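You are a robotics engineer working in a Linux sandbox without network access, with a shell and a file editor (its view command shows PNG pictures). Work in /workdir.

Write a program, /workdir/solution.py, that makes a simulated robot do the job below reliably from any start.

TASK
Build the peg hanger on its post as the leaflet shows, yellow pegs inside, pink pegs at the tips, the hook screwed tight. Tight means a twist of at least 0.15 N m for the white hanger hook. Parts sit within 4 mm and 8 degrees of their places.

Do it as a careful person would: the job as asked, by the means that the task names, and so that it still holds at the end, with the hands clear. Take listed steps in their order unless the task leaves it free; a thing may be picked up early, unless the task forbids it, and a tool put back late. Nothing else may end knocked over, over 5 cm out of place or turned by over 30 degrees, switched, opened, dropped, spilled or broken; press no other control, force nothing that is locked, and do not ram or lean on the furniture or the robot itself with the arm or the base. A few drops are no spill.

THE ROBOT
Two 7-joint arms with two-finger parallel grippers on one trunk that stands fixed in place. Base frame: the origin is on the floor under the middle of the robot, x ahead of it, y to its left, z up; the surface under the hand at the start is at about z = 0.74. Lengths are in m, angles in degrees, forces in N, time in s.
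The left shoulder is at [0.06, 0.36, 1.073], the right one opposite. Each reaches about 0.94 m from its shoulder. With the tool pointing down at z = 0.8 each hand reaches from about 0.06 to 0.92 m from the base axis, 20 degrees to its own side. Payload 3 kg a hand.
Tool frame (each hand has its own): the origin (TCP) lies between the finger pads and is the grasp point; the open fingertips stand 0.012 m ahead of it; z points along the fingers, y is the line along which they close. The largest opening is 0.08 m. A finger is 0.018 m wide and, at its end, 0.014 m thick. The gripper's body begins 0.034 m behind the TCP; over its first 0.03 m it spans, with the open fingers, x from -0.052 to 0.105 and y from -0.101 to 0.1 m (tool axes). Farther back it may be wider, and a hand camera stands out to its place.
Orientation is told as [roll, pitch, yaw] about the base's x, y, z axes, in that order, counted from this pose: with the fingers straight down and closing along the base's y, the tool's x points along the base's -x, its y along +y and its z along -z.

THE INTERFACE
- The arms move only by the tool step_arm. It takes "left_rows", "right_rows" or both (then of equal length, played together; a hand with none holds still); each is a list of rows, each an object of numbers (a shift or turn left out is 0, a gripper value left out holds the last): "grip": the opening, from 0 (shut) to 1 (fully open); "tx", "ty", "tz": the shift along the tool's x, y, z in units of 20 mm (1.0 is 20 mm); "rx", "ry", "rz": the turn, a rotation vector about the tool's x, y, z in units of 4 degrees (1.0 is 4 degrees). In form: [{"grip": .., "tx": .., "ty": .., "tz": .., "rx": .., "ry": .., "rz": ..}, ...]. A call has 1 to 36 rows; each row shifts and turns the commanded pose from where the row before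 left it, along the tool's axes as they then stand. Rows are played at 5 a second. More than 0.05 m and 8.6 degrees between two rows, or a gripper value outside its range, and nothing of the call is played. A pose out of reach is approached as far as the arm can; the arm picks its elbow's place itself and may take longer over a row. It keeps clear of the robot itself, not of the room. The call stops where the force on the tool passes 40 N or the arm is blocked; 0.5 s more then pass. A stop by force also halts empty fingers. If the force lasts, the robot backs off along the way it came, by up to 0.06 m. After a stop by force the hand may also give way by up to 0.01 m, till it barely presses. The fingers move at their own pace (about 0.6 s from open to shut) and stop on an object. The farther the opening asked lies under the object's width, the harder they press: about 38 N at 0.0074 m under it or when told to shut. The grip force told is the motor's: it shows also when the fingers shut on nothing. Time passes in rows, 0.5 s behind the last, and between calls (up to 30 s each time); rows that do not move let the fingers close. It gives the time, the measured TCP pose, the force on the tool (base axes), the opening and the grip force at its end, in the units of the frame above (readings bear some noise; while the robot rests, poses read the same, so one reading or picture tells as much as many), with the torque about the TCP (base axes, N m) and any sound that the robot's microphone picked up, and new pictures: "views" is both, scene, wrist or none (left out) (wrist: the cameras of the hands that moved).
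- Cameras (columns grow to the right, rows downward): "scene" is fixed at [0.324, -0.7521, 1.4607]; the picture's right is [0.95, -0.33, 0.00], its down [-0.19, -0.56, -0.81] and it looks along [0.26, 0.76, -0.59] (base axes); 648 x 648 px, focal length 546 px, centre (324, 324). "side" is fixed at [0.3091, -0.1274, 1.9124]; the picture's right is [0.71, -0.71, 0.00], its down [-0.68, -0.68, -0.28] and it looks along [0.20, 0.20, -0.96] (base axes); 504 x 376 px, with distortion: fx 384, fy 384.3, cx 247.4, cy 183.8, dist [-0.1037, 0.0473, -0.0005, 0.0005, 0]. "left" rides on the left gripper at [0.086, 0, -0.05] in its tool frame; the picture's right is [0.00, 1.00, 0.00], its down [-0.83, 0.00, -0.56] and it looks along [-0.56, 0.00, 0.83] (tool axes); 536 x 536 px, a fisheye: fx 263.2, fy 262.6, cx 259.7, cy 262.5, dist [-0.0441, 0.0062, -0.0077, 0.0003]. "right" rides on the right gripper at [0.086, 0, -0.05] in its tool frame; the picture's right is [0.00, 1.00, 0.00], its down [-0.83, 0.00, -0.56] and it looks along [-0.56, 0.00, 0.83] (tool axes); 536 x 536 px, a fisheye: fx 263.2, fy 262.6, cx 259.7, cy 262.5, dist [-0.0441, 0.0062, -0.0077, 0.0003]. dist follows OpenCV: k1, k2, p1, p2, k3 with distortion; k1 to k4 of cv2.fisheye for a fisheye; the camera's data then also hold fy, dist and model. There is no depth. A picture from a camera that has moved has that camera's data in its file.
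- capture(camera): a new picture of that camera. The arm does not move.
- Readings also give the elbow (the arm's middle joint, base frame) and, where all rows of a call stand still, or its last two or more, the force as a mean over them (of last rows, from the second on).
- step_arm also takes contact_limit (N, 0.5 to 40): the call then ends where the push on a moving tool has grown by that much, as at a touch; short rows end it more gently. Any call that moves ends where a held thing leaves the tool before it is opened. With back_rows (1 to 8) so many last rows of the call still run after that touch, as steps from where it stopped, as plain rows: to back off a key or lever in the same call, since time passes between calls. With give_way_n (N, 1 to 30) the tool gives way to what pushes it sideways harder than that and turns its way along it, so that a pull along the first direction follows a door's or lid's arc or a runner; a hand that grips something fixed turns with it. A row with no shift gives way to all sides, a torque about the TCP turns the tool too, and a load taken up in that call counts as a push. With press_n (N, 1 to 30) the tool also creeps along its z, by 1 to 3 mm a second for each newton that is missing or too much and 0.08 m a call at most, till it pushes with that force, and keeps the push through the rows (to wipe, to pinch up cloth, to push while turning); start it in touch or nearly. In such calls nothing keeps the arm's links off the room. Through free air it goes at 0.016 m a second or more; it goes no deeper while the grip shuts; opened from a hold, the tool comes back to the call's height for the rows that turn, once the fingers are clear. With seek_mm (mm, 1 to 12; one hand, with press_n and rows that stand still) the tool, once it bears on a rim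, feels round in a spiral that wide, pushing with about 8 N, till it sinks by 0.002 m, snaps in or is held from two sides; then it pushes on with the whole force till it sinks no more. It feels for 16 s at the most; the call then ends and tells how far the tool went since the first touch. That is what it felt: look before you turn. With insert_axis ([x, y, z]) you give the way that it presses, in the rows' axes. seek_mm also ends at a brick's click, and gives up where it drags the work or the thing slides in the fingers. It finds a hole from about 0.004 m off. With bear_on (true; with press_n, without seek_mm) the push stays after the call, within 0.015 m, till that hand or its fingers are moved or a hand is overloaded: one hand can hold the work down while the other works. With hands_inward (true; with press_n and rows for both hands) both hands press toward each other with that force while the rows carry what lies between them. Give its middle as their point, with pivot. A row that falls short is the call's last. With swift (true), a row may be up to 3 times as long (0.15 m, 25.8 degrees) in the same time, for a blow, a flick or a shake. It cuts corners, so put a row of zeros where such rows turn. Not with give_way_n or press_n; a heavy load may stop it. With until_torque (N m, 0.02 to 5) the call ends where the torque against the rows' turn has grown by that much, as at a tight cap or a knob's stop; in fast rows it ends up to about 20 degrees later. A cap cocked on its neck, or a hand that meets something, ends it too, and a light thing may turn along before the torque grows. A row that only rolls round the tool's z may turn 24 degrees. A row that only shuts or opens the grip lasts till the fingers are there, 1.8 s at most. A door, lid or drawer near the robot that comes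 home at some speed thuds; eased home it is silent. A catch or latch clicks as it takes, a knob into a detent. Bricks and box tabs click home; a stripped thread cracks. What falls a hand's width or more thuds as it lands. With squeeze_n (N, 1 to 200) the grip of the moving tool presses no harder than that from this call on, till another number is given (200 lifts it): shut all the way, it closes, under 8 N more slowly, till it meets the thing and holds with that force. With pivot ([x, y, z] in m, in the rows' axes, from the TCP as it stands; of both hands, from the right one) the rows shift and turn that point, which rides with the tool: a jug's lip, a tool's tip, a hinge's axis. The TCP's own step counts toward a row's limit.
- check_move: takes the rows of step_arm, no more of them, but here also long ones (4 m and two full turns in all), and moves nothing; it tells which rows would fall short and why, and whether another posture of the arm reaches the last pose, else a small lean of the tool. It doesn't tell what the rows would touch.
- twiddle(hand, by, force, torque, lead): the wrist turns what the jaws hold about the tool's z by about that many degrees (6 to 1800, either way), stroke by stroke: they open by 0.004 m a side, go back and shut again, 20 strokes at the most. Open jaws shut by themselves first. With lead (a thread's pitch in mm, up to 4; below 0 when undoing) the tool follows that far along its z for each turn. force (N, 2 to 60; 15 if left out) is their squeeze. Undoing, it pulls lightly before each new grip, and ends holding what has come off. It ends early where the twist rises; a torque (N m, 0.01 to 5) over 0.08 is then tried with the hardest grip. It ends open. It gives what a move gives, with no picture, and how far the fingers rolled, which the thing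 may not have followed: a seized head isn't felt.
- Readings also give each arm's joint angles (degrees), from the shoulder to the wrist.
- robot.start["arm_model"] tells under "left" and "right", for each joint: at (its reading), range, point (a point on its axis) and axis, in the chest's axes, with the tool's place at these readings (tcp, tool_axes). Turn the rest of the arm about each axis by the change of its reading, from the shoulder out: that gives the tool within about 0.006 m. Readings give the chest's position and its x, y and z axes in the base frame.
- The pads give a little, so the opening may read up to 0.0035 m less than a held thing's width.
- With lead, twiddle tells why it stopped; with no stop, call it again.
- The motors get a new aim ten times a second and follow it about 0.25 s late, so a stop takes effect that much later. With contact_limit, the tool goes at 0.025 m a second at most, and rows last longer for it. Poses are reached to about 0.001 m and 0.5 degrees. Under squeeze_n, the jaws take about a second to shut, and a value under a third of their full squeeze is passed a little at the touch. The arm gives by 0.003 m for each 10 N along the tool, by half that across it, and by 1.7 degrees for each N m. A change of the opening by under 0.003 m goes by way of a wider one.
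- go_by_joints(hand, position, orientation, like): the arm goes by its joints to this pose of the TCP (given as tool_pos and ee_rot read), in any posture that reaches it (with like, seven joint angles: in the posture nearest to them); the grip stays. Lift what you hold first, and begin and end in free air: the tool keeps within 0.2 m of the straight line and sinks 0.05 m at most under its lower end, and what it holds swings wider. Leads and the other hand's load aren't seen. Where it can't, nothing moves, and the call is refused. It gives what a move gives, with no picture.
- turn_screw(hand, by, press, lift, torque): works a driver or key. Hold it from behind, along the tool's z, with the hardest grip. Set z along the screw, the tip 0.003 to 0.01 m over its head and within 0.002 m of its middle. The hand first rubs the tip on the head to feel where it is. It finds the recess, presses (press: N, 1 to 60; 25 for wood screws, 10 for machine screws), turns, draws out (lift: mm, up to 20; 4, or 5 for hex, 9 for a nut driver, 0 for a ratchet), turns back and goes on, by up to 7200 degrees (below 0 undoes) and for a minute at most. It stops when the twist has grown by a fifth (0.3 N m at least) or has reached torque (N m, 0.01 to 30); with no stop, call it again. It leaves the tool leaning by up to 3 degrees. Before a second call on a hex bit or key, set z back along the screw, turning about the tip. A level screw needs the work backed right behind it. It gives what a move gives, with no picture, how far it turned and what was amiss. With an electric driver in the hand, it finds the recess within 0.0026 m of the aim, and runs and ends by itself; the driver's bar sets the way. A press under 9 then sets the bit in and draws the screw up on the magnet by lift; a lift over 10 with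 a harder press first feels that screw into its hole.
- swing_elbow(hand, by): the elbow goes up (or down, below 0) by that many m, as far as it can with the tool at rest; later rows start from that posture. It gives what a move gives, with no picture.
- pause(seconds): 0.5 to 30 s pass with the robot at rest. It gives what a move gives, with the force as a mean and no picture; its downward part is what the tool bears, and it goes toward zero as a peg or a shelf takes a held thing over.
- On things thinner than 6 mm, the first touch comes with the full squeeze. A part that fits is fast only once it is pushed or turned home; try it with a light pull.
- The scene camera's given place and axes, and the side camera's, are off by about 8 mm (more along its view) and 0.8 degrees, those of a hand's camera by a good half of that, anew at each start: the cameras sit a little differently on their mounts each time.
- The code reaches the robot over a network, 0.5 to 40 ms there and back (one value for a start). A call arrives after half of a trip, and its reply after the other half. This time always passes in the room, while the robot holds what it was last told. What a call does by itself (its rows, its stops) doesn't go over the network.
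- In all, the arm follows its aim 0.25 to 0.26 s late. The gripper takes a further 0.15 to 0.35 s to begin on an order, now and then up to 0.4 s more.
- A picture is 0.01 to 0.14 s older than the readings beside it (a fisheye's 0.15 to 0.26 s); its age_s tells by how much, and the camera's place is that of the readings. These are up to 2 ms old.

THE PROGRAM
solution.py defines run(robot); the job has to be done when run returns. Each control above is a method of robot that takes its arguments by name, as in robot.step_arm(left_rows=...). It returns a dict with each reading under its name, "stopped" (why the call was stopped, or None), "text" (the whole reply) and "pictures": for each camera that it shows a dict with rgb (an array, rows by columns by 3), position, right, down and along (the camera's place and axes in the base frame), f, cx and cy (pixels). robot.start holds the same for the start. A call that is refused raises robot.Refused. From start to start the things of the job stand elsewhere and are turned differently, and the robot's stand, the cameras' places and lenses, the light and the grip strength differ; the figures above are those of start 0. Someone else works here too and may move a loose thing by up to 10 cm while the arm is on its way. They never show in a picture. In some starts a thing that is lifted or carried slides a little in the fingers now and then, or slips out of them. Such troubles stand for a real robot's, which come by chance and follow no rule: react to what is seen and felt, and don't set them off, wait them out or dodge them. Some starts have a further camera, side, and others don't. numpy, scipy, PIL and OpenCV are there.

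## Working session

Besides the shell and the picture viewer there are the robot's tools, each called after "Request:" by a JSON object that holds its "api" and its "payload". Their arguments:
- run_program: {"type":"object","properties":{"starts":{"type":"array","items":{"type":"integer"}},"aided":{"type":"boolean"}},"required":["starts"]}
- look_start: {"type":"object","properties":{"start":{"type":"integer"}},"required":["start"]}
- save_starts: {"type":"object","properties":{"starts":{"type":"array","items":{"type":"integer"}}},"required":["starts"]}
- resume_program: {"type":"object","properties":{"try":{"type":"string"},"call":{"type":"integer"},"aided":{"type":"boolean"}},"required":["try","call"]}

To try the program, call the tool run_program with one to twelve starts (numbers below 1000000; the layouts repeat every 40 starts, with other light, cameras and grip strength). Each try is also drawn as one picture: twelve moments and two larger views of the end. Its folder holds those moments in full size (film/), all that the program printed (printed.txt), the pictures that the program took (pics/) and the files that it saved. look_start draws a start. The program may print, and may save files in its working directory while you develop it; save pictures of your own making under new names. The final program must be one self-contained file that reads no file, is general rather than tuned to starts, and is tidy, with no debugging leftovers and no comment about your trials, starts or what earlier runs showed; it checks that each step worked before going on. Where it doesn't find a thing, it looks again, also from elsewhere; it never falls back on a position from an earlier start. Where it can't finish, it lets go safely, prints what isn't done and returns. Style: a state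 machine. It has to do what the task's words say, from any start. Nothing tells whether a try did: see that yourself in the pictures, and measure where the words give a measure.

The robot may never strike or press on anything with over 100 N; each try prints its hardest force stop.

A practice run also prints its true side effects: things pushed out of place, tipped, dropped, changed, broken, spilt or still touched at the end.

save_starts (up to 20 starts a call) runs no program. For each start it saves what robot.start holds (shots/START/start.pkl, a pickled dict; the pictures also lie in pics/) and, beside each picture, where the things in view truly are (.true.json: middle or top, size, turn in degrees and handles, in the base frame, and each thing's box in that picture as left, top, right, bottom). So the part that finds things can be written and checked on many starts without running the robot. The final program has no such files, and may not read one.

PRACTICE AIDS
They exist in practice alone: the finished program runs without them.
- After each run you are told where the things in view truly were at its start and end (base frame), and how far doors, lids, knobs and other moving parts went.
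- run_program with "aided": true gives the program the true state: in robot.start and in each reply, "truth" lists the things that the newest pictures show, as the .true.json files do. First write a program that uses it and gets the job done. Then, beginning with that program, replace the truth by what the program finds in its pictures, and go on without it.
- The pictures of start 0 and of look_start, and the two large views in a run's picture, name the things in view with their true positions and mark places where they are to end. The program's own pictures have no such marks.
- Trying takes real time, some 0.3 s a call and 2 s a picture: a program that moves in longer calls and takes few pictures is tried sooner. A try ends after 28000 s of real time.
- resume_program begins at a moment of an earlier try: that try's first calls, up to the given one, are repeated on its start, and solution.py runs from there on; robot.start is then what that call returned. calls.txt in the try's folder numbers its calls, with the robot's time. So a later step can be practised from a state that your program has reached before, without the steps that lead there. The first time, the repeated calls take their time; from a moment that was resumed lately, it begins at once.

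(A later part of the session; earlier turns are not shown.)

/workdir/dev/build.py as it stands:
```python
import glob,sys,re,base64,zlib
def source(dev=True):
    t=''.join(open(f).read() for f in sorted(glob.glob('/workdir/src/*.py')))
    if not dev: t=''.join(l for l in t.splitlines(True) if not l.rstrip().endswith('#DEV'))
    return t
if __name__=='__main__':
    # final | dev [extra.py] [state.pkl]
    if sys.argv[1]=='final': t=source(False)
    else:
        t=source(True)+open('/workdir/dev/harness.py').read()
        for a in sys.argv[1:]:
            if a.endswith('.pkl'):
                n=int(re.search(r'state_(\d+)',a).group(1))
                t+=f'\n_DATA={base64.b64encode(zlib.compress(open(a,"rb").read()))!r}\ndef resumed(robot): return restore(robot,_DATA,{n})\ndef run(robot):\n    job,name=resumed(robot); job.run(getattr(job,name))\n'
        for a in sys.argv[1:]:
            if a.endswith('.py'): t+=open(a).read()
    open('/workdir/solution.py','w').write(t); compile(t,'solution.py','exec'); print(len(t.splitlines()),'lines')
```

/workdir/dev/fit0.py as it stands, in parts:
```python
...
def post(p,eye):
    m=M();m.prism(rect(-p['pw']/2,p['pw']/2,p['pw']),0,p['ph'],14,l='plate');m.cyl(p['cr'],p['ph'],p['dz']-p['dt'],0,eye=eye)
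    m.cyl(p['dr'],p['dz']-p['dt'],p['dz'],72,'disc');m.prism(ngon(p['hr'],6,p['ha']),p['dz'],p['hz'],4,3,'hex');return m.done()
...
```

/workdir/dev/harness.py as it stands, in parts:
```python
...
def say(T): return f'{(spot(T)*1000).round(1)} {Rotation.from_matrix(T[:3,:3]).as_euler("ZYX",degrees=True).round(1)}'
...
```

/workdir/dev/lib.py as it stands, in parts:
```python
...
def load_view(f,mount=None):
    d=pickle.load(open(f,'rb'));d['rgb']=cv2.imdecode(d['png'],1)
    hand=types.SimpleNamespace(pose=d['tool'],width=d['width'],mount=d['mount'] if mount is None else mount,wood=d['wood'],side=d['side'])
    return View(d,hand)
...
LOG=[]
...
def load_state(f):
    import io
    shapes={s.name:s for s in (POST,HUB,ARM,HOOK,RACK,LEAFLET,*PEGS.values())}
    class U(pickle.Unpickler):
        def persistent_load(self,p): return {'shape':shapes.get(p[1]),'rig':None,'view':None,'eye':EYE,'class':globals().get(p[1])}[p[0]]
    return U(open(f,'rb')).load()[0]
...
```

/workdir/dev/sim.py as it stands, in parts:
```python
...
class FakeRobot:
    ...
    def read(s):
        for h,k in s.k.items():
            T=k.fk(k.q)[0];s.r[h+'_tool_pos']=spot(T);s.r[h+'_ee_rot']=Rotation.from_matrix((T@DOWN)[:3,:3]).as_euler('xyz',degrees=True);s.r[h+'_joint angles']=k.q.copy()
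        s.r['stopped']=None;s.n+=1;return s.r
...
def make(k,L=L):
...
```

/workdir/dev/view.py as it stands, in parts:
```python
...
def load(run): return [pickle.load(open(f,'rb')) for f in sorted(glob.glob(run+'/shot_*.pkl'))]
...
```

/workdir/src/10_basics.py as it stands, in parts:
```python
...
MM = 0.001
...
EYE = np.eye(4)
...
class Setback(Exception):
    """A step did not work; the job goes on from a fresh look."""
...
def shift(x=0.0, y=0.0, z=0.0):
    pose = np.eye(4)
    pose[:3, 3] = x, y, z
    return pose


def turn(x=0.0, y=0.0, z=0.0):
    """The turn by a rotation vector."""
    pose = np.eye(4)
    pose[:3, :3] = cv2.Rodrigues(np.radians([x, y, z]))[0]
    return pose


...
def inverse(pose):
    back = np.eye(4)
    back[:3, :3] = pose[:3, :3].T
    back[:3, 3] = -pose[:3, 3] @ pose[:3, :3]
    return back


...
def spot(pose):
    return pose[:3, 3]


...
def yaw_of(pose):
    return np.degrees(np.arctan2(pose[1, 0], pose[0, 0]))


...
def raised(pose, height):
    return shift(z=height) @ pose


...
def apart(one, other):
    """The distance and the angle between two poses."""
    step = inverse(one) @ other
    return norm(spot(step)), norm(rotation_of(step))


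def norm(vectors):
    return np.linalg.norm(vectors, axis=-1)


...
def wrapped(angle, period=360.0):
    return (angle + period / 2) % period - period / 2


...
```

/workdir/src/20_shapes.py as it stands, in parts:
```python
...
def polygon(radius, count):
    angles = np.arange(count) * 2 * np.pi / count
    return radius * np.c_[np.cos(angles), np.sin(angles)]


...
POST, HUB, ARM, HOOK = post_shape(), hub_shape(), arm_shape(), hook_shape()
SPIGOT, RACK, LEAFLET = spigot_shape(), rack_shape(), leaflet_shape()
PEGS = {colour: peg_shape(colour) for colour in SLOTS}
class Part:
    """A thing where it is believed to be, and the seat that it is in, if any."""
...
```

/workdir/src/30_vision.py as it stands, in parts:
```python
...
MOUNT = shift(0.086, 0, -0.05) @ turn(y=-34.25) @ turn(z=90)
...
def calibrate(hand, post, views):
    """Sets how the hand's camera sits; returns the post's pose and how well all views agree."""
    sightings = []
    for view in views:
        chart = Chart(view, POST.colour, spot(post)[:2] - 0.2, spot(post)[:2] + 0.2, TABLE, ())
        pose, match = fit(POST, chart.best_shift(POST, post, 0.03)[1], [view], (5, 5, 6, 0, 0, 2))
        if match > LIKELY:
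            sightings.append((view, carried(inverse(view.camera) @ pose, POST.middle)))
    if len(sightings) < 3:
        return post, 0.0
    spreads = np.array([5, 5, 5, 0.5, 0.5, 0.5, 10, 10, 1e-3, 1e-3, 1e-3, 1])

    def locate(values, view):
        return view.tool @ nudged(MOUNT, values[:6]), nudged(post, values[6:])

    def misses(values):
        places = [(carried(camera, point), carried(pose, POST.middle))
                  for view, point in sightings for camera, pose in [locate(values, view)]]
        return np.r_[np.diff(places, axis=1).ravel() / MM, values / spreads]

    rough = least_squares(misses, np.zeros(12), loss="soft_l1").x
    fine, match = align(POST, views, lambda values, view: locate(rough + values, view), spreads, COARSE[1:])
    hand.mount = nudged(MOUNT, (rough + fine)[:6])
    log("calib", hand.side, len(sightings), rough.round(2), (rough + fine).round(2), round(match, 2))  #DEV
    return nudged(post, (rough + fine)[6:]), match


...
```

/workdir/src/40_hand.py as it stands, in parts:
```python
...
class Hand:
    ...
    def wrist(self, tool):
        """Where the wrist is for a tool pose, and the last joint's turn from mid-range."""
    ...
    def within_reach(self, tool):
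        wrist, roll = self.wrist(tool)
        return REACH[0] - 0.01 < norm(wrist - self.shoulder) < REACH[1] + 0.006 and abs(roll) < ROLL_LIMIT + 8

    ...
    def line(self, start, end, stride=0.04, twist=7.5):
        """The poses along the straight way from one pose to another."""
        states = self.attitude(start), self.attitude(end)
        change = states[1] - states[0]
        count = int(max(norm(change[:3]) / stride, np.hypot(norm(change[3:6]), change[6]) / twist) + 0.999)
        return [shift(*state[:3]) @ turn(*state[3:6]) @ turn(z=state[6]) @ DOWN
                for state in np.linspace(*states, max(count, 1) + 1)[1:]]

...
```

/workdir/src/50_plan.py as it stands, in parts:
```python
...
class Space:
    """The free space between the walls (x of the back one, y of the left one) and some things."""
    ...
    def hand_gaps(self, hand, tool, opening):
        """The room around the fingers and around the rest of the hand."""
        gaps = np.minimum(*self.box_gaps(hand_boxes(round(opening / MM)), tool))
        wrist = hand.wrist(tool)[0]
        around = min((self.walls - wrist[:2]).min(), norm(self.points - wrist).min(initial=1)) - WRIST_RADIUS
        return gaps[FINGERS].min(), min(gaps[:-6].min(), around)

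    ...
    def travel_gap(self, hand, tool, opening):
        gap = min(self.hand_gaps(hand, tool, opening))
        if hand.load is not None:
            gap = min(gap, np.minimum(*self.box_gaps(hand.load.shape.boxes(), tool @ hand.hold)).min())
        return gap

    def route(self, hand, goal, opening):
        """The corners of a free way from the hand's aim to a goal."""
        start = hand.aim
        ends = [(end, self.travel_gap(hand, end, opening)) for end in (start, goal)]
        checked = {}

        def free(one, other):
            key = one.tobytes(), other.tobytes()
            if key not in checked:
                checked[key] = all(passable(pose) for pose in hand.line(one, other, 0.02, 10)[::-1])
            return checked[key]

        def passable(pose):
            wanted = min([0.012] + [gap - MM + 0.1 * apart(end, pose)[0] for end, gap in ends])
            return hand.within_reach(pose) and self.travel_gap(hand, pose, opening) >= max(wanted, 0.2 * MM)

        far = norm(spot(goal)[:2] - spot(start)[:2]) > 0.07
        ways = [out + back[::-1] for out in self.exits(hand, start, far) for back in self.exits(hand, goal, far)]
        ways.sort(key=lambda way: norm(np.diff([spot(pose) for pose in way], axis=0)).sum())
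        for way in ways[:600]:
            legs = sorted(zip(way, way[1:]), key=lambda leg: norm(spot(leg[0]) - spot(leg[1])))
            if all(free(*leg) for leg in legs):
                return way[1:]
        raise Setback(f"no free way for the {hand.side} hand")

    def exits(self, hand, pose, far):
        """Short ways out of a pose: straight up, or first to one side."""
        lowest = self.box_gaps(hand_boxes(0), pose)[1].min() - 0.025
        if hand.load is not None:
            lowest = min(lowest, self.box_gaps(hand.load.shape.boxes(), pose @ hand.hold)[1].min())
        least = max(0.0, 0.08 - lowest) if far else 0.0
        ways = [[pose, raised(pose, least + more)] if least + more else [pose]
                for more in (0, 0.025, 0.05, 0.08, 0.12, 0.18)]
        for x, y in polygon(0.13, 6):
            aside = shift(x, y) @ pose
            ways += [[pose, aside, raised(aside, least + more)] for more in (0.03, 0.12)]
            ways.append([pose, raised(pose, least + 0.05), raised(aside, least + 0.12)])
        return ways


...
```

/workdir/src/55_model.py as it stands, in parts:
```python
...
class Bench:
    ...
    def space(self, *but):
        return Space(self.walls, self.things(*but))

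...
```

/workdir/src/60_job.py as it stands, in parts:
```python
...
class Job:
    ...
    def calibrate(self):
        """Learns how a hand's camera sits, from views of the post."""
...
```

```bash
cd /workdir; sed -n '/c413 v56\] move/,/c449 v66/p' runs/021_start12/log.txt | grep -v "refit arm" | cut -c1-130; echo; sed -n 318,400p runs/021_start2/log.txt | grep -v "STOPPED\|STATE" | cut -c1-150; echo; sed -n 36,62p runs/021_start0/log.txt | cut -c1-170
```

```text
[ 607.5 c413 v56] move left yellow peg [ 456.5 -154.1  803.1] [-120.7    0.     0. ] -> [659.3 246.3 846.4] [-89.2   0.    0. ] co
[ 607.5 c413 v56] STATE approach 22:06:06
[ 613.7 c416 v57]   rack [ 502.5 -122.9  740.5] [149.2   0.    0. ] moved [0.8 0.1] match 0.46
[ 613.7 c416 v57] STATE search_rack 22:06:14
[ 617.6 c419 v58]   find rack [ 500.1 -121.3  740.1] [149.5   0.    0. ] 0.78
[ 617.6 c419 v58] STATE choose 22:06:20
[ 617.6 c419 v58] move left yellow peg [ 454.8 -152.7  803.1] [-120.5    0.     0. ] -> [659.3 246.3 846.4] [-89.2   0.    0. ] co
[ 617.6 c419 v58] STATE approach 22:06:20
[ 622.0 c422 v59]   rack [ 502.6 -123.4  740.3] [149.2   0.    0. ] moved [3.2 0.3] match 0.48
[ 622.0 c422 v59] STATE search_rack 22:06:26
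[ 625.8 c425 v60]   find rack [ 500.1 -121.6  740.1] [149.4   0.    0. ] 0.78
[ 625.8 c425 v60] STATE choose 22:06:32
[ 625.8 c425 v60] move left yellow peg [ 454.8 -152.9  803.1] [-120.6    0.     0. ] -> [659.3 246.3 846.4] [-89.2   0.    0. ] co
[ 625.8 c425 v60] STATE approach 22:06:32
[ 630.2 c428 v61]   rack [ 502.6 -123.3  740.4] [149.2   0.    0. ] moved [3.  0.2] match 0.48
[ 630.2 c428 v61] STATE search_rack 22:06:38
[ 634.3 c431 v62]   find rack [ 500.3 -121.8  740.1] [149.5   0.    0. ] 0.81
[ 634.3 c431 v62] STATE choose 22:06:45
[ 634.3 c431 v62] move left yellow peg [ 455.1 -153.1  803.1] [-120.5    0.     0. ] -> [659.3 246.3 846.4] [-89.2   0.    0. ] co
[ 634.3 c431 v62] STATE approach 22:06:45
[ 638.6 c434 v63]   rack [ 502.1 -123.2  740.5] [149.2   0.    0. ] moved [2.3 0.3] match 0.5
[ 638.6 c434 v63] STATE search_rack 22:06:51
[ 642.5 c437 v64]   find rack [ 500.3 -121.5  740.1] [149.5   0.    0. ] 0.79
[ 642.5 c437 v64] STATE choose 22:06:57
[ 642.5 c437 v64] move left yellow peg [ 455.1 -152.8  803.1] [-120.5    0.     0. ] -> [659.3 246.3 846.4] [-89.2   0.    0. ] co
[ 642.5 c437 v64] STATE approach 22:06:57
[ 646.9 c440 v65]   rack [ 502.5 -122.9  740.4] [149.1   0.    0. ] moved [2.6 0.3] match 0.55
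[ 646.9 c440 v65]   refit yellow peg [ 457.  -154.5  803.4] [-120.4    0.     0. ] moved [0.5 0.4] match 0.65
[ 646.9 c440 v65] STATE grasp 22:07:03
[ 652.5 c445 v65]   grip 0.0133 [ 0.3  0.  -0.1]
[ 656.0 c446 v65] STATE carry 22:07:13
[ 659.8 c447 v65] STATE insert 22:07:19
[ 660.9 c449 v66]   hold [-1.6  0.2  0.7 -0.4 -3.6  0.2] 0.65

[ 638.0 c434 v58]     slide 1.5 [-0.  -0.6  1.2] [-1.   0.1 -1.2] False
[ 638.0 c434 v58]   inserted to 1.2
[ 641.2 c438 v59]   refit arm [629.6  29.4 836.6] [-143.9    1.     0. ] moved [0. 0.] match 0.0
[ 641.2 c438 v59]   refit arm [663.2  13.2 836.9] [-84.   -0.1  -0.3] moved [0. 0.] match 0.0
[ 641.2 c438 v59]   refit arm [627.3  65.6 837. ] [1.568e+02 3.000e-01 1.000e-01] moved [0. 0.] match 0.0
[ 641.2 c438 v59]   refit arm [657.1  85.3 836.5] [97.   0.6 -0. ] moved [0. 0.] match 0.0
[ 641.2 c438 v59]   refit arm [689.3  70.  836.5] [35.3  0.6 -0.3] moved [0. 0.] match 0.0
[ 641.2 c438 v59]   refit arm [693.   34.7 837.1] [-25.    0.5  -0.5] moved [0. 0.] match 0.0
[ 641.2 c438 v59]   refit yellow peg [ 556.5 -236.6  801.9] [90.3 -0.9  0. ] moved [0.6 1. ] match 0.75
[ 641.2 c438 v59]   seated [ 0.1 -0.  -0.1] [-0.1 -0.9  0. ]
[ 641.2 c438 v59] move left yellow peg [ 556.5 -236.6  801.9] [90.3 -0.9  0. ] -> [649.8 145.1 845.7] [97.  0.  0.] cost 2.2 grasp [ 0.   0.  14.8] [ 
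[ 650.1 c442 v60]   rack [ 626.5 -284.8  739.7] [1. 0. 0.] moved [1.6 0.6] match 0.7
[ 650.1 c442 v60]   refit yellow peg [ 556.4 -235.9  802.5] [91.  -0.9  0. ] moved [0.2 0.1] match 0.72
[ 655.7 c447 v60]   grip 0.0128 [ 0.3 -0.   0.1]
[ 664.0 c451 v61]   hold [ 0.  -0.3  3.1 -0.   0.1 -0.5] 0.83
[ 664.0 c451 v61]   refit arm [653.8  84.9 836.5] [97.8  0.6 -0.1] moved [3.3 0.8] match 0.34
[ 666.4 c452 v61]     slide 66.5 [-0.7  0.5 66.6] [ 0.2 -1.  -0.4] False
[ 671.5 c457 v61]     slide 53.5 [ 0.4 -0.2 58.6] [-0.6  0.   2.3] True
[ 671.5 c457 v61]   inserted to 58.6
[ 674.0 c460 v62]   hold [ 0.  -0.   0.8 -0.1 -0.5 -0.1] 0.83
[ 674.0 c460 v62]   refit arm [654.4  85.  836.5] [97.2  0.6 -0. ] moved [2.8 0.2] match 0.22
[ 675.7 c461 v62]     slide 66.5 [-0.4 -0.4 66.8] [ 0.6  0.2 -0.1] False
[ 681.5 c467 v62]     slide 53.5 [ 0.7 -0.5 58.1] [ 0.3 -0.1  0.9] True
[ 681.5 c467 v62]   inserted to 58.1
[ 684.1 c470 v63]   hold [ 0.1  0.  -0.3 -0.   0.  -0.1] 0.84
[ 684.1 c470 v63]   refit arm [654.2  84.9 836.5] [97.7  0.6 -0. ] moved [2.9 0.7] match 0.3
[ 685.9 c471 v63]     slide 66.5 [-0.  0. 67.] [ 0.5  0.2 -0.6] False
[ 691.5 c477 v63]     slide 53.5 [ 0.8 -0.8 58.2] [0.4 0.2 0.7] True
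[ 691.5 c477 v63]   inserted to 58.2
[ 694.1 c480 v64]   hold [ 0.1  0.  -0.1 -0.  -0.4 -0. ] 0.86
[ 694.1 c480 v64]   refit arm [653.9  84.9 836.5] [97.1  0.6 -0. ] moved [3.3 0.1] match 0.32
[ 696.1 c481 v64]     slide 66.5 [-0.3 -0.7 66.1] [0.1 0.9 0.7] False
[ 701.8 c487 v64]     slide 53.5 [ 0.9 -0.1 58.3] [ 0.2 -0.2  0.8] True
[ 701.8 c487 v64]   inserted to 58.3
[ 703.3 c488 v64] SETBACK insert the yellow peg does not go in
[ 708.5 c491 v65]   hold [-0.  -0.1 -0.5 -0.   0.2  0.4] 0.88
[ 708.5 c491 v65]   rack [ 626.2 -284.6  739.9] [1. 0. 0.] moved [0.4 0.1] match 0.81
[ 710.3 c492 v65]     slide 66.5 [ 0.1  0.8 66.6] [-0.3 -0.3 -0.2] False
[ 713.1 c494 v65]     slide 53.5 [ 0.2  0.5 53.5] [-0.5  0.5 -0.1] False
[ 715.5 c496 v65]     slide 43.5 [-0.9  0.3 44. ] [ 0.7 -0.2  1.2] False
[ 716.8 c497 v65]     slide 33.5 [-1.   0.2 33.3] [ 0.5 -0.3  0. ] False
[ 718.1 c498 v65]     slide 23.5 [ 0.2  1.  22.5] [-0.7  0.1  1. ] False
[ 719.5 c499 v65]     slide 13.5 [ 0.9 -1.1 14.4] [0.3 0.1 0.2] False
[ 721.0 c500 v65]     slide 1.5 [ 0.2 -0.2  0.3] [-0.5  0.6  0.8] False
[ 721.0 c500 v65]   inserted to 0.3
[ 724.2 c504 v66]   refit arm [626.8  34.3 836.6] [-152.9    1.1   -0. ] moved [0. 0.] match 0.0
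[ 724.2 c504 v66]   refit arm [657.4  13.1 836.8] [-93.   -0.   -0.3] moved [0. 0.] match 0.0
[ 724.2 c504 v66]   refit arm [630.2  70.5 837. ] [147.8   0.3  -0. ] moved [0. 0.] match 0.0
[ 724.2 c504 v66]   refit arm [662.7  85.3 836.5] [88.   0.5 -0. ] moved [0. 0.] match 0.0
[ 724.2 c504 v66]   refit arm [692.1  65.1 836.5] [26.3  0.5 -0.2] moved [0. 0.] match 0.0
[ 724.2 c504 v66]   refit arm [690.2  29.6 837.1] [-34.    0.5  -0.5] moved [0. 0.] match 0.0
[ 724.2 c504 v66]   refit yellow peg [ 556.2 -236.2  802.4] [91.5  1.  -0.1] moved [0.5 1.3] match 0.88
[ 724.2 c504 v66]   seated [-0.4  0.1 -0.5] [ 0.5  1.  -0.1]
[ 724.2 c504 v66] move left yellow peg [ 556.2 -236.2  802.4] [91.5  1.  -0.1] -> [664.8 145.4 845.8] [88.  0.  0.] cost 1.6 grasp [ 0.   0.  14.1] [ 
[ 727.2 c507 v67]   rack [ 626.3 -284.4  740.1] [0.8 0.  0. ] moved [0.3 0.1] match 0.76
[ 727.2 c507 v67]   refit yellow peg [ 556.2 -236.   802.6] [91.2  1.  -0.1] moved [0.2 0.2] match 0.72
[ 734.5 c514 v67]   grip 0.0132 [-0.3  0.   0. ]
[ 742.9 c518 v68]   hold [ 0.2 -0.3 -0.4 -0.1  0.9 -0. ] 0.71
[ 742.9 c518 v68]   refit arm [660.4  85.7 836.5] [91.3  0.6 -0. ] moved [2.3 3.4] match 0.73
[ 744.9 c519 v68]     slide 66.5 [ 0.7  0.3 66. ] [-0.7 -0.4  0.5] False
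[ 750.1 c524 v68]     slide 53.5 [ 0.5 -1.2 52.6] [-1.2  0.2 -0.3] False

[ 128.7 c80 v16] STATE release 21:53:42
[ 132.1 c84 v17]   refit hub [660.4 150.2 817.3] [30.8 -0.1 -0.1] moved [0.8 0.2] match 0.74
[ 132.1 c84 v17]   seated [ 0.4  0.1 -0.3] [-0.1 -0.1 -0.1]
[ 132.1 c84 v17] STATE choose 21:53:47
[ 132.1 c84 v17] move left arm [778.6  62.9 740. ] [177.6   0.    0. ] -> [629.4 131.8 835.2] [-149.2    0.     0. ] cost 2.0 grasp [25.   0.  13.5] [ -0.   0. 180.]
[ 132.1 c84 v17] STATE approach 21:53:48
[ 142.8 c88 v18]   refit arm [778.   63.3 740.6] [177.5   0.    0. ] moved [0.9 0.1] match 0.8
[ 142.8 c88 v18] STATE grasp 21:53:57
[ 147.5 c92 v18]   grip 0.0149 [-0.1  0.1 -0.1]
[ 148.6 c93 v18] STATE carry 21:54:02
[ 148.6 c93 v18] SETBACK carry no free way for the left hand
[ 148.6 c93 v18] STATE recover 21:54:06
[ 153.9 c96 v18] STATE carry 21:54:12
[ 159.4 c97 v18] STATE insert 21:54:18
[ 160.4 c99 v19]   hold [-0.5  0.6 -1.   0.2  0.2  0. ] 0.64
[ 162.1 c100 v19]     slide 8.0 [ 1.3 -0.   8.1] [-1.3  0.6  0.1] False
[ 164.2 c102 v19]   STOPPED stopped in row 4 (left hand): the force on the tool changed by as much as was asked; the commanded pose now lies on the row's line, as far alo
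[ 165.2 c103 v19]     slide -1 [-0.9 -0.1  2.6] [ 0.1 -0.1  1. ] True
[ 165.2 c103 v19]   lowered to 2.6
[ 165.2 c103 v19]   inserted to 2.6
[ 165.2 c103 v19] STATE release 21:54:26
[ 168.8 c107 v20]   refit arm [681.3 321.7 741.2] [60.2 -0.4  0.2] moved [1.2 0.5] match 0.85
[ 168.8 c107 v20]   seated [-0.3  0.7  1.2] [ 0.2 -0.4  0.2]
[ 168.8 c107 v20] STATE choose 21:54:30
[ 168.8 c107 v20] move left arm [741. 249. 740.] [153.9   0.    0. ] -> [629.4 131.8 835.2] [-149.2    0.     0. ] cost 3.6 grasp [112.   0.  15.] [ -0.  10. 180.]
[ 168.8 c107 v20] STATE approach 21:54:30
[ 174.4 c110 v21]   refit arm [744.9 250.2 740.1] [153.9   0.    0. ] moved [4.1 0. ] match 0.89
```

```bash
cd /workdir; for k in 0 2 7 9 12 17; do echo == $k; grep -h "hold\|lowered\|inserted" runs/021_start$k/log.txt | sed 's/^\[[^]]*\] *//' | tr '\n' ' ' | sed 's/hold/\n/g; s/inserted to/I/g; s/lowered to/L/g' | tr -s ' ' | awk '{printf "%s | ", $0} NR%3==0{print ""}'; echo; done
```

```text
== 0
 |  [-0.1 -0.1 0.6 -0.1 -0.1 0.1] 0.69 L 0.4 I 0.4  |  [-0.5 0.6 -1. 0.2 0.2 0. ] 0.64 L 2.6 I 2.6  | 
 [-0.3 0.5 -1.6 -0.2 1. -0.2] 0.74 L -0.1 I -0.1  |  [-0.3 0.6 -1.2 -0.1 0.1 0.3] 0.71 L 17.2 I 0.1  |  [-0. 0.6 -0.9 0. -0.1 -0.2] 0.72 L 17.7 I 1.3  | 
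 [ 0.3 0.6 -0.4 -0. -1.9 -0.1] 0.68 L 0.9 I 0.9  |  [ 0.2 0.7 -1.3 0.1 0.1 0.1] 0.78 L 1.0 I 1.0  |  [-0.5 0.7 -1.2 0.1 0.4 0.2] 0.76 L 17.0 I 0.5  | 
 [ 0.3 -0. 0.1 -0.2 0. -0.4] 0.65 L -2.2 I -2.2  |  [0.3 0.3 1.5 0. 0.6 0.6] 0.77 I 3.4  |  [ 0.5 0.1 -0.5 0.3 -0.1 -0.7] 0.82 I 2.7  | 
 [-0.2 0.2 0.2 -0.1 0.7 -0.1] 0.56 I 1.7  |  [-0. 0.3 0.6 0.2 0. 0.3] 0.63 I 2.2  |  [-0.1 0.4 -1. -0.2 0.4 0.5] 0.54 I 1.6  | 
 [-0.7 0.3 -0.3 0.2 0.4 0.6] 0.62 I 2.2  |  [ 0.2 0.3 -1.1 -0.4 0.5 0.1] 0.77 I 1.6  |  [ 0.3 0.1 -0.3 -0.6 2.2 -0.4] 0.64 I 50.3  | 
 [-0.4 0.1 0.4 0.5 -1.7 0.5] 0.81 I 1.8  |  [-0.1 0.2 0.8 -0.1 -0.1 0.3] 0.68 I 20.1  |  [ 0.2 0.4 -1.2 0.1 -0.3 0.6] 0.74 I 2.4  | 
 [-0. 0.2 -0.2 0.3 0.8 0.3] 0.71 I 0.9  |  [ 0. -0. -0.2 -0.3 -0.5 -0.4] 0.82 I 1.3  | 
== 2
 |  [ 0.9 0.2 0.7 -0.1 -0.7 -0.2] 0.69 L 10.0 I 1.0  |  [-0.1 -0.4 0.9 0.2 -0.8 0.1] 0.83 L 16.0 I -0.7  | 
 [ 1. -0.2 0.1 -0.2 -0.6 -0.4] 0.78 L 18.6 I 0.9  |  [ 0.4 -0.3 -0.3 -0.2 -0.5 -0. ] 0.77 L 1.1 I 1.1  |  [ 0.4 -0.3 -1.2 -0. -0.4 -0.1] 0.87 L 17.6 I 0.9  | 
 [ 1.1 -0.4 -0.2 -0.3 -0.5 0. ] 0.83 L 17.2 I 0.7  |  [-0.3 -0.2 0.8 -0.4 0.1 -0.3] 0.91 L 0.5 I 0.5  |  [-0.3 -0.3 -0.7 0. -0.1 -0.2] 0.91 L 17.3 I -0.1  | 
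 [ 0.1 0.1 0.5 -0.4 -0.1 0.2] 0.65 L 0.2 I 0.2  |  [ 0. 0. -0.4 0. -0.1 0.2] 0.69 I 1.6  |  [-0.2 -0.2 -0.9 0.1 0.1 -0.5] 0.79 I 1.5  | 
 [ 0.3 -0. -0.1 -0.2 0.1 -0.3] 0.93 I 1.2  |  [ 0. -0.3 3.1 -0. 0.1 -0.5] 0.83 I 58.6  |  [ 0. -0. 0.8 -0.1 -0.5 -0.1] 0.83 I 58.1  | 
 [ 0.1 0. -0.3 -0. 0. -0.1] 0.84 I 58.2  |  [ 0.1 0. -0.1 -0. -0.4 -0. ] 0.86 I 58.3  |  [-0. -0.1 -0.5 -0. 0.2 0.4] 0.88 I 0.3  | 
 [ 0.2 -0.3 -0.4 -0.1 0.9 -0. ] 0.71 I 1.8  |  [-0.1 0.1 3.8 -0.1 -0.4 0.1] 0.64 I 1.9  |  [ 0.1 0.1 -0.6 -0.2 -0.7 0.2] 0.78 I 2.8  | 

== 7
 |  [ 0.8 0. -0.5 -0.1 -0.4 0.2] 0.74 L 1.1 I 1.1  |  [-0.8 0.1 -0.3 -0.2 -0.8 0.1] 0.85 L -0.3 I -0.3  | 
 [-0.2 -0. -0.5 0. 0. 0.1] 0.69 L 17.6 I 0.5  |  [ 0.5 0.1 -0.3 0.1 0.1 0.1] 0.67 L 17.2 I 0.4  |  [-0.7 0.2 -0.9 0.1 -0.3 -0.2] 0.87 L 6.9 I 0.5  | 
 [ 0.7 0.2 -0.1 0. -0.2 -0.1] 0.8 L 16.5 I 0.5  |  [ 0.3 0.2 -1.3 -0.2 -0.4 -0.1] 0.7 L 0.4 I 0.4  |  [ 0.5 0.2 -0.6 0. 0.5 0.1] 0.84 L 17.8 I 0.6  | 
 [ 0.1 -0. 0.5 0.4 0.3 0.1] 0.63 L -0.8 I -0.8  |  [ 0.2 0.1 0.1 -0. -0. 0.8] 0.77 I 1.0  |  [ 0.3 0.1 0. 0.1 -0.1 1.4] 0.71 I 6.6  | 
 [ 0.2 0. -0.8 -0.4 0.1 0. ] 0.78 I 2.0  |  [ 0.3 -0. -1.3 -0.3 -0.1 1. ] 0.76 I 1.1  |  [-0.3 -0. -0.6 -0.3 -1. -0. ] 0.63 I 2.7  | 
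 [ 0.2 0. -1. 0. -0.2 0. ] 0.85 I 1.7  |  [ 2.9 -0.3 -1.6 0.4 -1.9 1.3] 0.68 I 2.1  |  [ 0.2 -0. -0.3 -0. -0.5 1. ] 0.83 I 1.3  | 
 [ 0.1 0.1 0.5 -0.3 0.5 0.4] 0.71 I 2.1  |  [ 0.3 0.2 -0.4 0.1 -0.3 0.4] 0.8 I 2.1  |  [ 0.1 0. -0.1 0.1 -0.1 0.9] 0.85 I 2.1  | 
 [0.4 0.1 0.2 0.4 0.2 1.1] 0.82 I 1.6  | 
== 9
 |  [ 0.8 -0.2 0.6 -0.3 0.2 0. ] 0.74 L 0.7 I 0.7  |  [-0.4 -0.2 -0.8 -0.1 0.2 -0.2] 0.8 L 0.4 I 0.4  | 
 [ 0.1 -0.2 -0. 0.1 -0.4 -0.2] 0.67 L 0.1 I 0.1  |  [-0.7 -0.2 0. 0.3 -0.1 -0.4] 0.9 L 16.8 I -0.0  |  [ 0.3 -0.3 -0.5 -0.2 -0.2 -0.2] 0.86 L 0.6 I 0.6  | 
 [-0.1 -0.2 -0.7 0.3 -0.3 0.3] 0.79 L 0.6 I 0.6  |  [ 0.6 -0.2 -0.3 0.3 -0.4 -0.3] 0.8 L 17.3 I 0.4  |  [ 0.2 -0.2 0.3 -0.4 -0.2 -0.2] 0.75 L -0.8 I -0.8  | 
 [ 0.2 -0.2 -0.5 0.3 0.2 -0.3] 0.82 I 1.7  |  [-0.1 -0.2 -0.2 -0.1 0.1 -0.5] 0.85 I 1.4  |  [ 0.1 -0.2 -0.6 0.6 -0.9 -0.2] 0.9 I 13.6  | 
 [ 0. -0.2 -1.2 0.2 -0.1 -0.4] 0.82 I 2.3  |  [ 0.3 -0.4 -0.8 0.1 -0.6 0.9] 0.71 I 3.2  |  [ 0.1 -0.2 -0.5 -0.1 -0. -0.3] 0.81 I 2.8  | 
 [ 0.4 -0.1 -0.8 0.3 -0.5 -0.2] 0.83 I 1.0  |  [ 0.3 -0.1 -0.7 0.2 -0.7 0.1] 0.86 I 33.6  |  [ 0.3 -0. -1.1 -0. -0.1 -0. ] 0.88 I 1.5  | 
 [-0. -0.2 -0.5 0.2 0. -0.4] 0.78 I 2.7  |  [-0. -0.1 -0.3 0.1 1.2 -0.2] 0.79 I 2.3  |  [ 0.1 -0.2 -0.8 -0. -0.7 0.5] 0.9 I 12.4  | 

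== 12
 |  [-0.2 0. -0.5 0.1 -0.3 0.2] 0.63 L 0.3 I 0.3  |  [ 0.4 -0.1 0.2 -0. -0. -0.2] 0.72 L 0.2 I 0.2  | 
 [ 0.3 0.6 -1.4 -0. 0.4 -0.2] 0.65 L 6.7 I 1.7  |  [-0.2 0.6 -0.7 0.2 3. 0.1] 0.88 L 14.6 I 1.1  |  [ 0. 0.6 0.3 0.1 0.6 -0.1] 0.81 L 18.2 I 0.4  | 
 [-0.3 0.6 -0.5 0.2 0.4 -0.3] 0.8 L 18.6 I 0.8  |  [-0.4 0.6 -0.8 0.5 0.6 -0. ] 0.78 L 17.8 I 0.8  |  [-0.1 0. 1. 0.3 0. 0.1] 0.74 L -1.6 I -1.6  | 
 [ 0.7 0.4 -1. 0.2 0.5 1.1] 0.81 I 1.7  |  [ 0.2 0. 0.2 -0.4 0.1 -1.4] 0.79 I 1.0  |  [ 0.3 0.3 -1.3 0.6 -0.3 0.4] 0.76 I 1.7  | 
 [-1.6 0.2 0.7 -0.4 -3.6 0.2] 0.65 I 56.1  |  [ 0.2 -0. -0.5 0.2 1.4 0.5] 0.67 I 56.8  |  [ 0.2 0. -0.9 0.1 3.3 -0.2] 0.61 I 1.4  | 
 [ 0.1 0.2 -0.8 -0.1 0.7 0.4] 0.72 I 1.3  |  [ 0.1 0.4 -1.2 0. 0.4 0.6] 0.83 I 1.7  |  [-0. 0.5 -1.8 0.1 -0.1 0.6] 0.9 I 1.1  | 
 [-0. 0.3 -1.1 -0.1 0.3 0.5] 0.91 I 1.9  |  [ 0.3 0.2 -0.6 -0.1 -0.1 -0.2] 0.65 I 53.2  |  [ 0.4 0.2 -0.2 0.2 -0.1 1. ] 0.77 I 1.2  | 
 [ 0.5 0.3 0.7 -0.1 0.4 0.5] 0.84 I 1.4  |  [ 0.2 0.2 -0.8 -0.1 1.2 0.6] 0.76 I 2.0  |  [ 0.2 0.4 -0.3 0.1 0.7 0.7] 0.89 I 1.8  | 

== 17
 |  [-0.5 0.1 -0.4 0.1 -0.2 0.1] 0.71 L 4.6 I 0.7  |  [ 0.1 -0.1 -0.8 -0. -0.3 -0.2] 0.66 L 16.9 I 0.6  | 
 [-0.4 -0. 0. 0.3 0. -0.2] 0.63 L 0.0 I 0.0  |  [-0.1 -0.1 -0.4 -0.1 -0.1 0.1] 0.78 L 0.8 I 0.8  |  [ 0.2 -0.1 -1. 0. 0.2 -0.3] 0.67 L 0.2 I 0.2  | 
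 [ 0.4 -0. -0. 0. -0.5 0.5] 0.7 L 16.9 I 0.1  |  [-0.6 -0.1 0.8 0.1 -0.4 0.3] 0.79 L -0.4 I -0.4  |  [-0.1 0.1 -0.4 -0.1 0.1 -0.3] 0.72 L -0.6 I -0.6  | 
 [ 0.3 0.1 -0.8 -0.1 -0.5 -0.9] 0.9 I 48.0  |  [ 0.1 0. -0.1 -0. -0.1 -0.3] 0.86 I 45.1  |  [ 0.1 0. -0.9 0.2 0.4 -0. ] 0.72 I 1.1  | 
 [ 0. 0. 1.1 -0.2 -0.3 -0.7] 0.79 I 1.5  |  [ 0.2 0. -1.3 0.2 0.2 0.1] 0.86 I 1.3  |  [ 0.3 0. -0.3 -0.2 -0.3 -0.1] 0.87 I 2.3  | 
 [ 0.2 -0. -0.8 -0. -0.5 0.1] 0.83 I 1.0  |  [ 0.3 0. 0.3 -0.2 0.2 -0.1] 0.82 I 1.3  |  [-0.2 0. -0.7 -0.2 0.3 -1. ] 0.83 I 1.5  | 
 [ 0.3 0.2 -0.7 -0.7 0.5 -1. ] 0.78 I 2.1  |  [ 0.4 0.1 -0.6 -0. 0. -0.7] 0.81 I 1.5  |  [ 0.2 0.1 0.5 -0. 0. 0.1] 0.81 I 1.1  | 
 [ 0.3 -0.1 -0.2 0.3 0.5 -0.1] 0.8 I 1.8  | 
```

```bash
cd /workdir/dev; cat > t11.py <<'E'
from lib import *
import sys
for k in (0,2,7,9,12,17):
    r=f'/workdir/runs/021_start{k}'
    job=load_state(sorted(glob.glob(r+'/state_*calibrate.pkl'))[0]);P0=job.bench.post.pose
    fs=sorted(glob.glob(r+'/view_*.pkl'))[:14]
    out=[]
    for side in ('right','left'):
        hand=types.SimpleNamespace(mount=MOUNT,side=side)
        vs=[load_view(f) for f in fs];vs=[v for v in vs if v.hand.side==side]
        for v in vs: v.hand=hand
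        for sel in (vs[2:],vs):
            hand.mount=MOUNT;P,m=calibrate(hand,P0,sel);v=LOG[-1][4]
            out.append(f'{side[0]}{LOG[-1][2]} {(spot(P)[:2]*1e3).round(1)} yaw {wrapped(yaw_of(P),90):.2f} ty {v[1]:.1f} rz {v[5]:.2f} m {m:.2f}')
    print(k,*out,sep='\n   ')
E
OMP_NUM_THREADS=1 python t11.py
```

```text
0
   r5 [660.1 149.9] yaw -0.09 ty 2.7 rz 0.27 m 0.77
   r7 [660.1 149.9] yaw -0.07 ty 2.9 rz 0.22 m 0.75
   l5 [660.2 149.9] yaw 1.01 ty 4.2 rz 0.07 m 0.61
   l7 [660.2 149.9] yaw 1.57 ty 2.1 rz 0.27 m 0.65
2
   r5 [660.   49.7] yaw 0.01 ty 0.0 rz 0.16 m 0.71
   r7 [659.6  49.6] yaw -0.07 ty 1.5 rz 0.17 m 0.66
   l5 [660.2  50. ] yaw 0.51 ty -4.1 rz -0.11 m 0.71
   l7 [660.1  49.8] yaw 0.19 ty -3.8 rz 0.09 m 0.74
7
   r5 [710.2  49.6] yaw -0.28 ty -1.9 rz 0.05 m 0.71
   r7 [710.   49.7] yaw -0.06 ty -1.4 rz -0.13 m 0.71
   l5 [710.1  49.6] yaw -0.01 ty -1.3 rz -0.30 m 0.74
   l7 [710.1  49.7] yaw 0.10 ty -1.1 rz -0.38 m 0.74
9
   r5 [660.1 149.8] yaw 0.03 ty 1.3 rz 0.03 m 0.72
   r7 [660.1 149.7] yaw -0.05 ty 0.9 rz 0.08 m 0.74
   l5 [660.1 150. ] yaw 0.35 ty -0.9 rz -0.16 m 0.73
   l7 [660.  149.8] yaw 0.02 ty -0.8 rz 0.08 m 0.73
12
   r5 [660.1 150.2] yaw 0.30 ty 1.7 rz -0.26 m 0.73
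   r7 [660.2 150.1] yaw 0.09 ty 1.5 rz -0.19 m 0.73
   l5 [660.2 149.9] yaw 1.67 ty 7.0 rz 0.05 m 0.69
   l7 [660.2 149.9] yaw 1.73 ty 5.9 rz 0.09 m 0.68
17
   r5 [660.2 149.8] yaw -0.11 ty -2.2 rz 0.13 m 0.75
   r7 [660.2 149.8] yaw -0.15 ty -2.1 rz 0.11 m 0.75
   l5 [660.2 149.7] yaw 0.14 ty -3.1 rz -0.06 m 0.74
   l7 [660.2 149.7] yaw 0.12 ty -3.2 rz -0.05 m 0.74
```

```bash
cd /workdir/dev; cat > t12.py <<'E'
from sim import *
SHN={s.name:s for s in (POST,HUB,ARM,HOOK,RACK,LEAFLET,*PEGS.values())}
def explain(space,hand,goal,op,things):
    for name,P in (('start',hand.aim),('goal',goal)):
        print(' ',name,say(P),'gap',round(space.travel_gap(hand,P,op)*1e3,1),'reach',hand.within_reach(P),'wrist',round(norm(hand.wrist(P)[0]-hand.shoulder),3),round(hand.wrist(P)[1]))
        for dz in (0.02,.04,.07,.1,.15):
            Q=raised(P,dz);w=min(((Space(np.array([9,9.]),[t]).travel_gap(hand,Q,op),t.shape.name) for t in things))
            print('     +',dz,round(space.travel_gap(hand,Q,op)*1e3,1),w[1],np.round(np.array(space.hand_gaps(hand,Q,op))*1e3,1),hand.within_reach(Q))
for k in (4,6,16):
    aim,T,op,side,hold,name,things,walls=pickle.load(open(f'/tmp/fail{k}.pkl','rb'))
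    b,hands=make(k);h=hands[side=='right'];h.aim=aim;h.hold=hold;h.load=Part(SHN[name],EYE)
    th=[Part(SHN[n],P) for n,P in things];print(k,name);explain(Space(walls,th),h,T,op,th)
job=load_state('/workdir/runs/021_start0/state_0093_carry.pkl');h=job.hand;m=job.move
print('run0');explain(job.bench.space(h.load),h,raised(m.goal@inverse(h.hold),m.seat.depth+.018),.015,job.bench.things(h.load))
E
OMP_NUM_THREADS=1 python t12.py
```

```text
4 arm
  start [660.1 217.5 771.6] [ -6.8 -30.  180. ] gap 14.5 reach True wrist 0.465 -125
     + 0.02 11.1 hub [30.  11.1] True
     + 0.04 19.8 hub [30.  19.8] True
     + 0.07 30.0 arm [30. 30.] True
     + 0.1 30.0 arm [30. 30.] True
     + 0.15 30.0 arm [30. 30.] True
  goal [581.8  26.  892.2] [ 30. -30. 180.] gap 21.4 reach True wrist 0.492 -61
     + 0.02 30.0 arm [30. 30.] True
     + 0.04 30.0 arm [30. 30.] True
     + 0.07 30.0 arm [30. 30.] True
     + 0.1 30.0 arm [30. 30.] True
     + 0.15 30.0 arm [30. 30.] True
6 hub
  start [756.   66.  803.5] [ -8.   0. 180.] gap 10.0 reach True wrist 0.67 -120
     + 0.02 10.3 post [30. 30.] True
     + 0.04 0.6 post [30. 30.] True
     + 0.07 7.7 post [30. 30.] True
     + 0.1 30.0 arm [30. 30.] True
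     + 0.15 30.0 arm [30. 30.] True
  goal [660.   50.  898.5] [ 30.   0. 180.] gap 22.0 reach True wrist 0.588 -78
     + 0.02 30.0 arm [30. 30.] True
     + 0.04 30.0 arm [30. 30.] True
     + 0.07 30.0 arm [30. 30.] True
     + 0.1 30.0 arm [30. 30.] True
     + 0.15 30.0 arm [30. 30.] True
16 arm
  start [769.6 210.5 778.3] [ 168.    0. -180.] gap 10.9 reach True wrist 0.643 45
     + 0.02 11.9 hub [30.  11.9] True
     + 0.04 20.0 hub [30. 20.] True
     + 0.07 30.0 arm [30. 30.] True
     + 0.1 30.0 arm [30. 30.] True
     + 0.15 30.0 arm [30. 30.] True
  goal [485.7 130.  785.3] [ 90.   0. 180.] gap 21.3 reach True wrist 0.403 -17
     + 0.02 21.6 hub [30.  21.6] True
     + 0.04 30.0 arm [30. 30.] True
     + 0.07 30.0 arm [30. 30.] True
     + 0.1 30.0 arm [30. 30.] True
     + 0.15 30.0 arm [30. 30.] True
run0
  start [753.8  66.6 764.6] [177.8  -0.2 180. ] gap 8.9 reach True wrist 0.673 66
     + 0.02 8.9 hub [30.   8.9] True
     + 0.04 14.7 hub [30.  14.7] True
     + 0.07 21.9 hub [30.  29.7] True
     + 0.1 27.2 hub [30. 30.] True
     + 0.15 30.0 arm [30. 30.] True
  goal [608.  119.  884.7] [-149.2    0.   180. ] gap 19.4 reach True wrist 0.511 100
     + 0.02 30.0 arm [30. 30.] True
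     + 0.04 30.0 arm [30. 30.] True
     + 0.07 30.0 arm [30. 30.] True
     + 0.1 30.0 arm [30. 30.] True
     + 0.15 30.0 arm [30. 30.] True
```

```bash
cd /workdir; python - <<'E'
def sub(f,a,b):
    t=open(f).read(); assert t.count(a)==1,(f,a,t.count(a)); open(f,'w').write(t.replace(a,b))
f='src/50_plan.py'
t=open(f).read()
a=t.index('    def route(self');b=t.index('    def exits(self')
t=t[:a]+'''    def route(self, hand, goal, opening):
        """The corners of a free way from the hand's aim to a goal, with as wide a margin as there is."""
        start = hand.aim
        ends = [(end, self.travel_gap(hand, end, opening)) for end in (start, goal)]
        far = norm(spot(goal)[:2] - spot(start)[:2]) > 0.07
        ways = [out + back[::-1] for out in self.exits(hand, start, far) for back in self.exits(hand, goal, far)]
        ways.sort(key=lambda way: norm(np.diff([spot(pose) for pose in way], axis=0)).sum() + 0.02 * len(way))

        def passable(pose, margin):
            wanted = min([margin] + [gap - MM + 0.1 * apart(end, pose)[0] for end, gap in ends])
            return hand.within_reach(pose) and self.travel_gap(hand, pose, opening) >= wanted

        def free(one, other, margin):
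            key = one.tobytes(), other.tobytes(), margin
            if key not in checked:
                checked[key] = all(passable(pose, margin) for pose in hand.line(one, other, 0.015, 10)[::-1])
            return checked[key]

        checked = {}
        for margin, way in itertools.product((0.012, 0.006, 0.003), ways):
            legs = sorted(zip(way, way[1:]), key=lambda leg: norm(spot(leg[0]) - spot(leg[1])))
            if all(free(*leg, margin) for leg in legs):
                return way[1:]
        raise Setback(f"no free way for the {hand.side} hand")

'''+t[b:]
open(f,'w').write(t)
sub(f,'''        for x, y in polygon(0.13, 6):
            aside = shift(x, y) @ pose
            ways += [[pose, aside, raised(aside, least + more)] for more in (0.03, 0.12)]
            ways.append([pose, raised(pose, least + 0.05), raised(aside, least + 0.12)])
''','''        for step in polygon(1, 6):
            near, aside = shift(*0.025 * step) @ pose, shift(*0.13 * step) @ pose
            ways += [[pose, side, raised(side, least + more)] for side in (near, aside) for more in (0.03, 0.12)]
            ways.append([pose, raised(pose, least + 0.05), raised(aside, least + 0.12)])
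''')
sub(f,'''            return hand.within_reach(pose) and self.travel_gap(hand, pose, opening) >= wanted''','''            return hand.within_reach(pose) and self.travel_gap(hand, pose, opening) >= max(wanted, 0.2 * MM)''')

f='src/30_vision.py'
sub(f,'''    spreads = np.array([5, 5, 5, 0.5, 0.5, 0.5, 10, 10, 1e-3, 1e-3, 1e-3, 1])
''','''    skew = wrapped(yaw_of(post), 90)
    square = abs(skew) < 3.5
    post = post @ turn(z=-skew * square)
    spreads = np.array([5, 5, 5, 0.5, 0.5, 0.5, 10, 10, 1e-3, 1e-3, 1e-3, 1e-3 if square else 1])
''')
sub(f,'''    """Sets how the hand's camera sits; returns the post's pose and how well all views agree."""''','''    """Sets how the hand's camera sits; returns the post's pose and how well all views agree.

    A post that stands square to the robot, as far as the views can tell, is taken to be square.
    """''')
E
cd dev; OMP_NUM_THREADS=1 python t11.py
```

```text
0
   r5 [660.1 149.9] yaw -0.00 ty 2.7 rz 0.25 m 0.78
   r7 [660.1 150. ] yaw -0.00 ty 2.9 rz 0.22 m 0.75
   l5 [660.  149.7] yaw 0.00 ty 4.3 rz 0.16 m 0.61
   l7 [660.1 149.9] yaw 0.00 ty 1.7 rz 0.24 m 0.67
2
   r5 [660.1  49.7] yaw -0.00 ty 0.2 rz 0.18 m 0.72
   r7 [659.6  49.6] yaw -0.00 ty 1.5 rz 0.16 m 0.66
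   l5 [660.1  49.9] yaw 0.00 ty -4.2 rz 0.07 m 0.73
   l7 [660.1  49.8] yaw 0.00 ty -3.9 rz 0.12 m 0.74
7
   r5 [710.1  49.6] yaw -0.00 ty -1.9 rz -0.02 m 0.71
   r7 [710.   49.7] yaw -0.00 ty -1.4 rz -0.14 m 0.71
   l5 [710.1  49.6] yaw 0.00 ty -1.2 rz -0.31 m 0.75
   l7 [710.1  49.7] yaw 0.00 ty -1.1 rz -0.36 m 0.75
9
   r5 [660.  149.8] yaw 0.00 ty 1.3 rz 0.03 m 0.72
   r7 [660.1 149.7] yaw -0.00 ty 0.9 rz 0.08 m 0.75
   l5 [660.  149.9] yaw 0.00 ty -0.8 rz -0.04 m 0.71
   l7 [660.  149.8] yaw -0.00 ty -0.8 rz 0.08 m 0.74
12
   r5 [660.2 150.1] yaw 0.00 ty 1.7 rz -0.20 m 0.73
   r7 [660.2 150.1] yaw -0.00 ty 1.6 rz -0.18 m 0.72
   l5 [660.  149.7] yaw 0.00 ty 8.0 rz 0.12 m 0.67
   l7 [660.1 149.9] yaw 0.00 ty 5.3 rz 0.14 m 0.70
17
   r5 [660.1 149.8] yaw -0.00 ty -2.2 rz 0.10 m 0.76
   r7 [660.1 149.8] yaw -0.00 ty -2.2 rz 0.10 m 0.75
   l5 [660.2 149.7] yaw 0.00 ty -3.1 rz -0.01 m 0.74
   l7 [660.2 149.7] yaw 0.00 ty -3.3 rz -0.04 m 0.74
```

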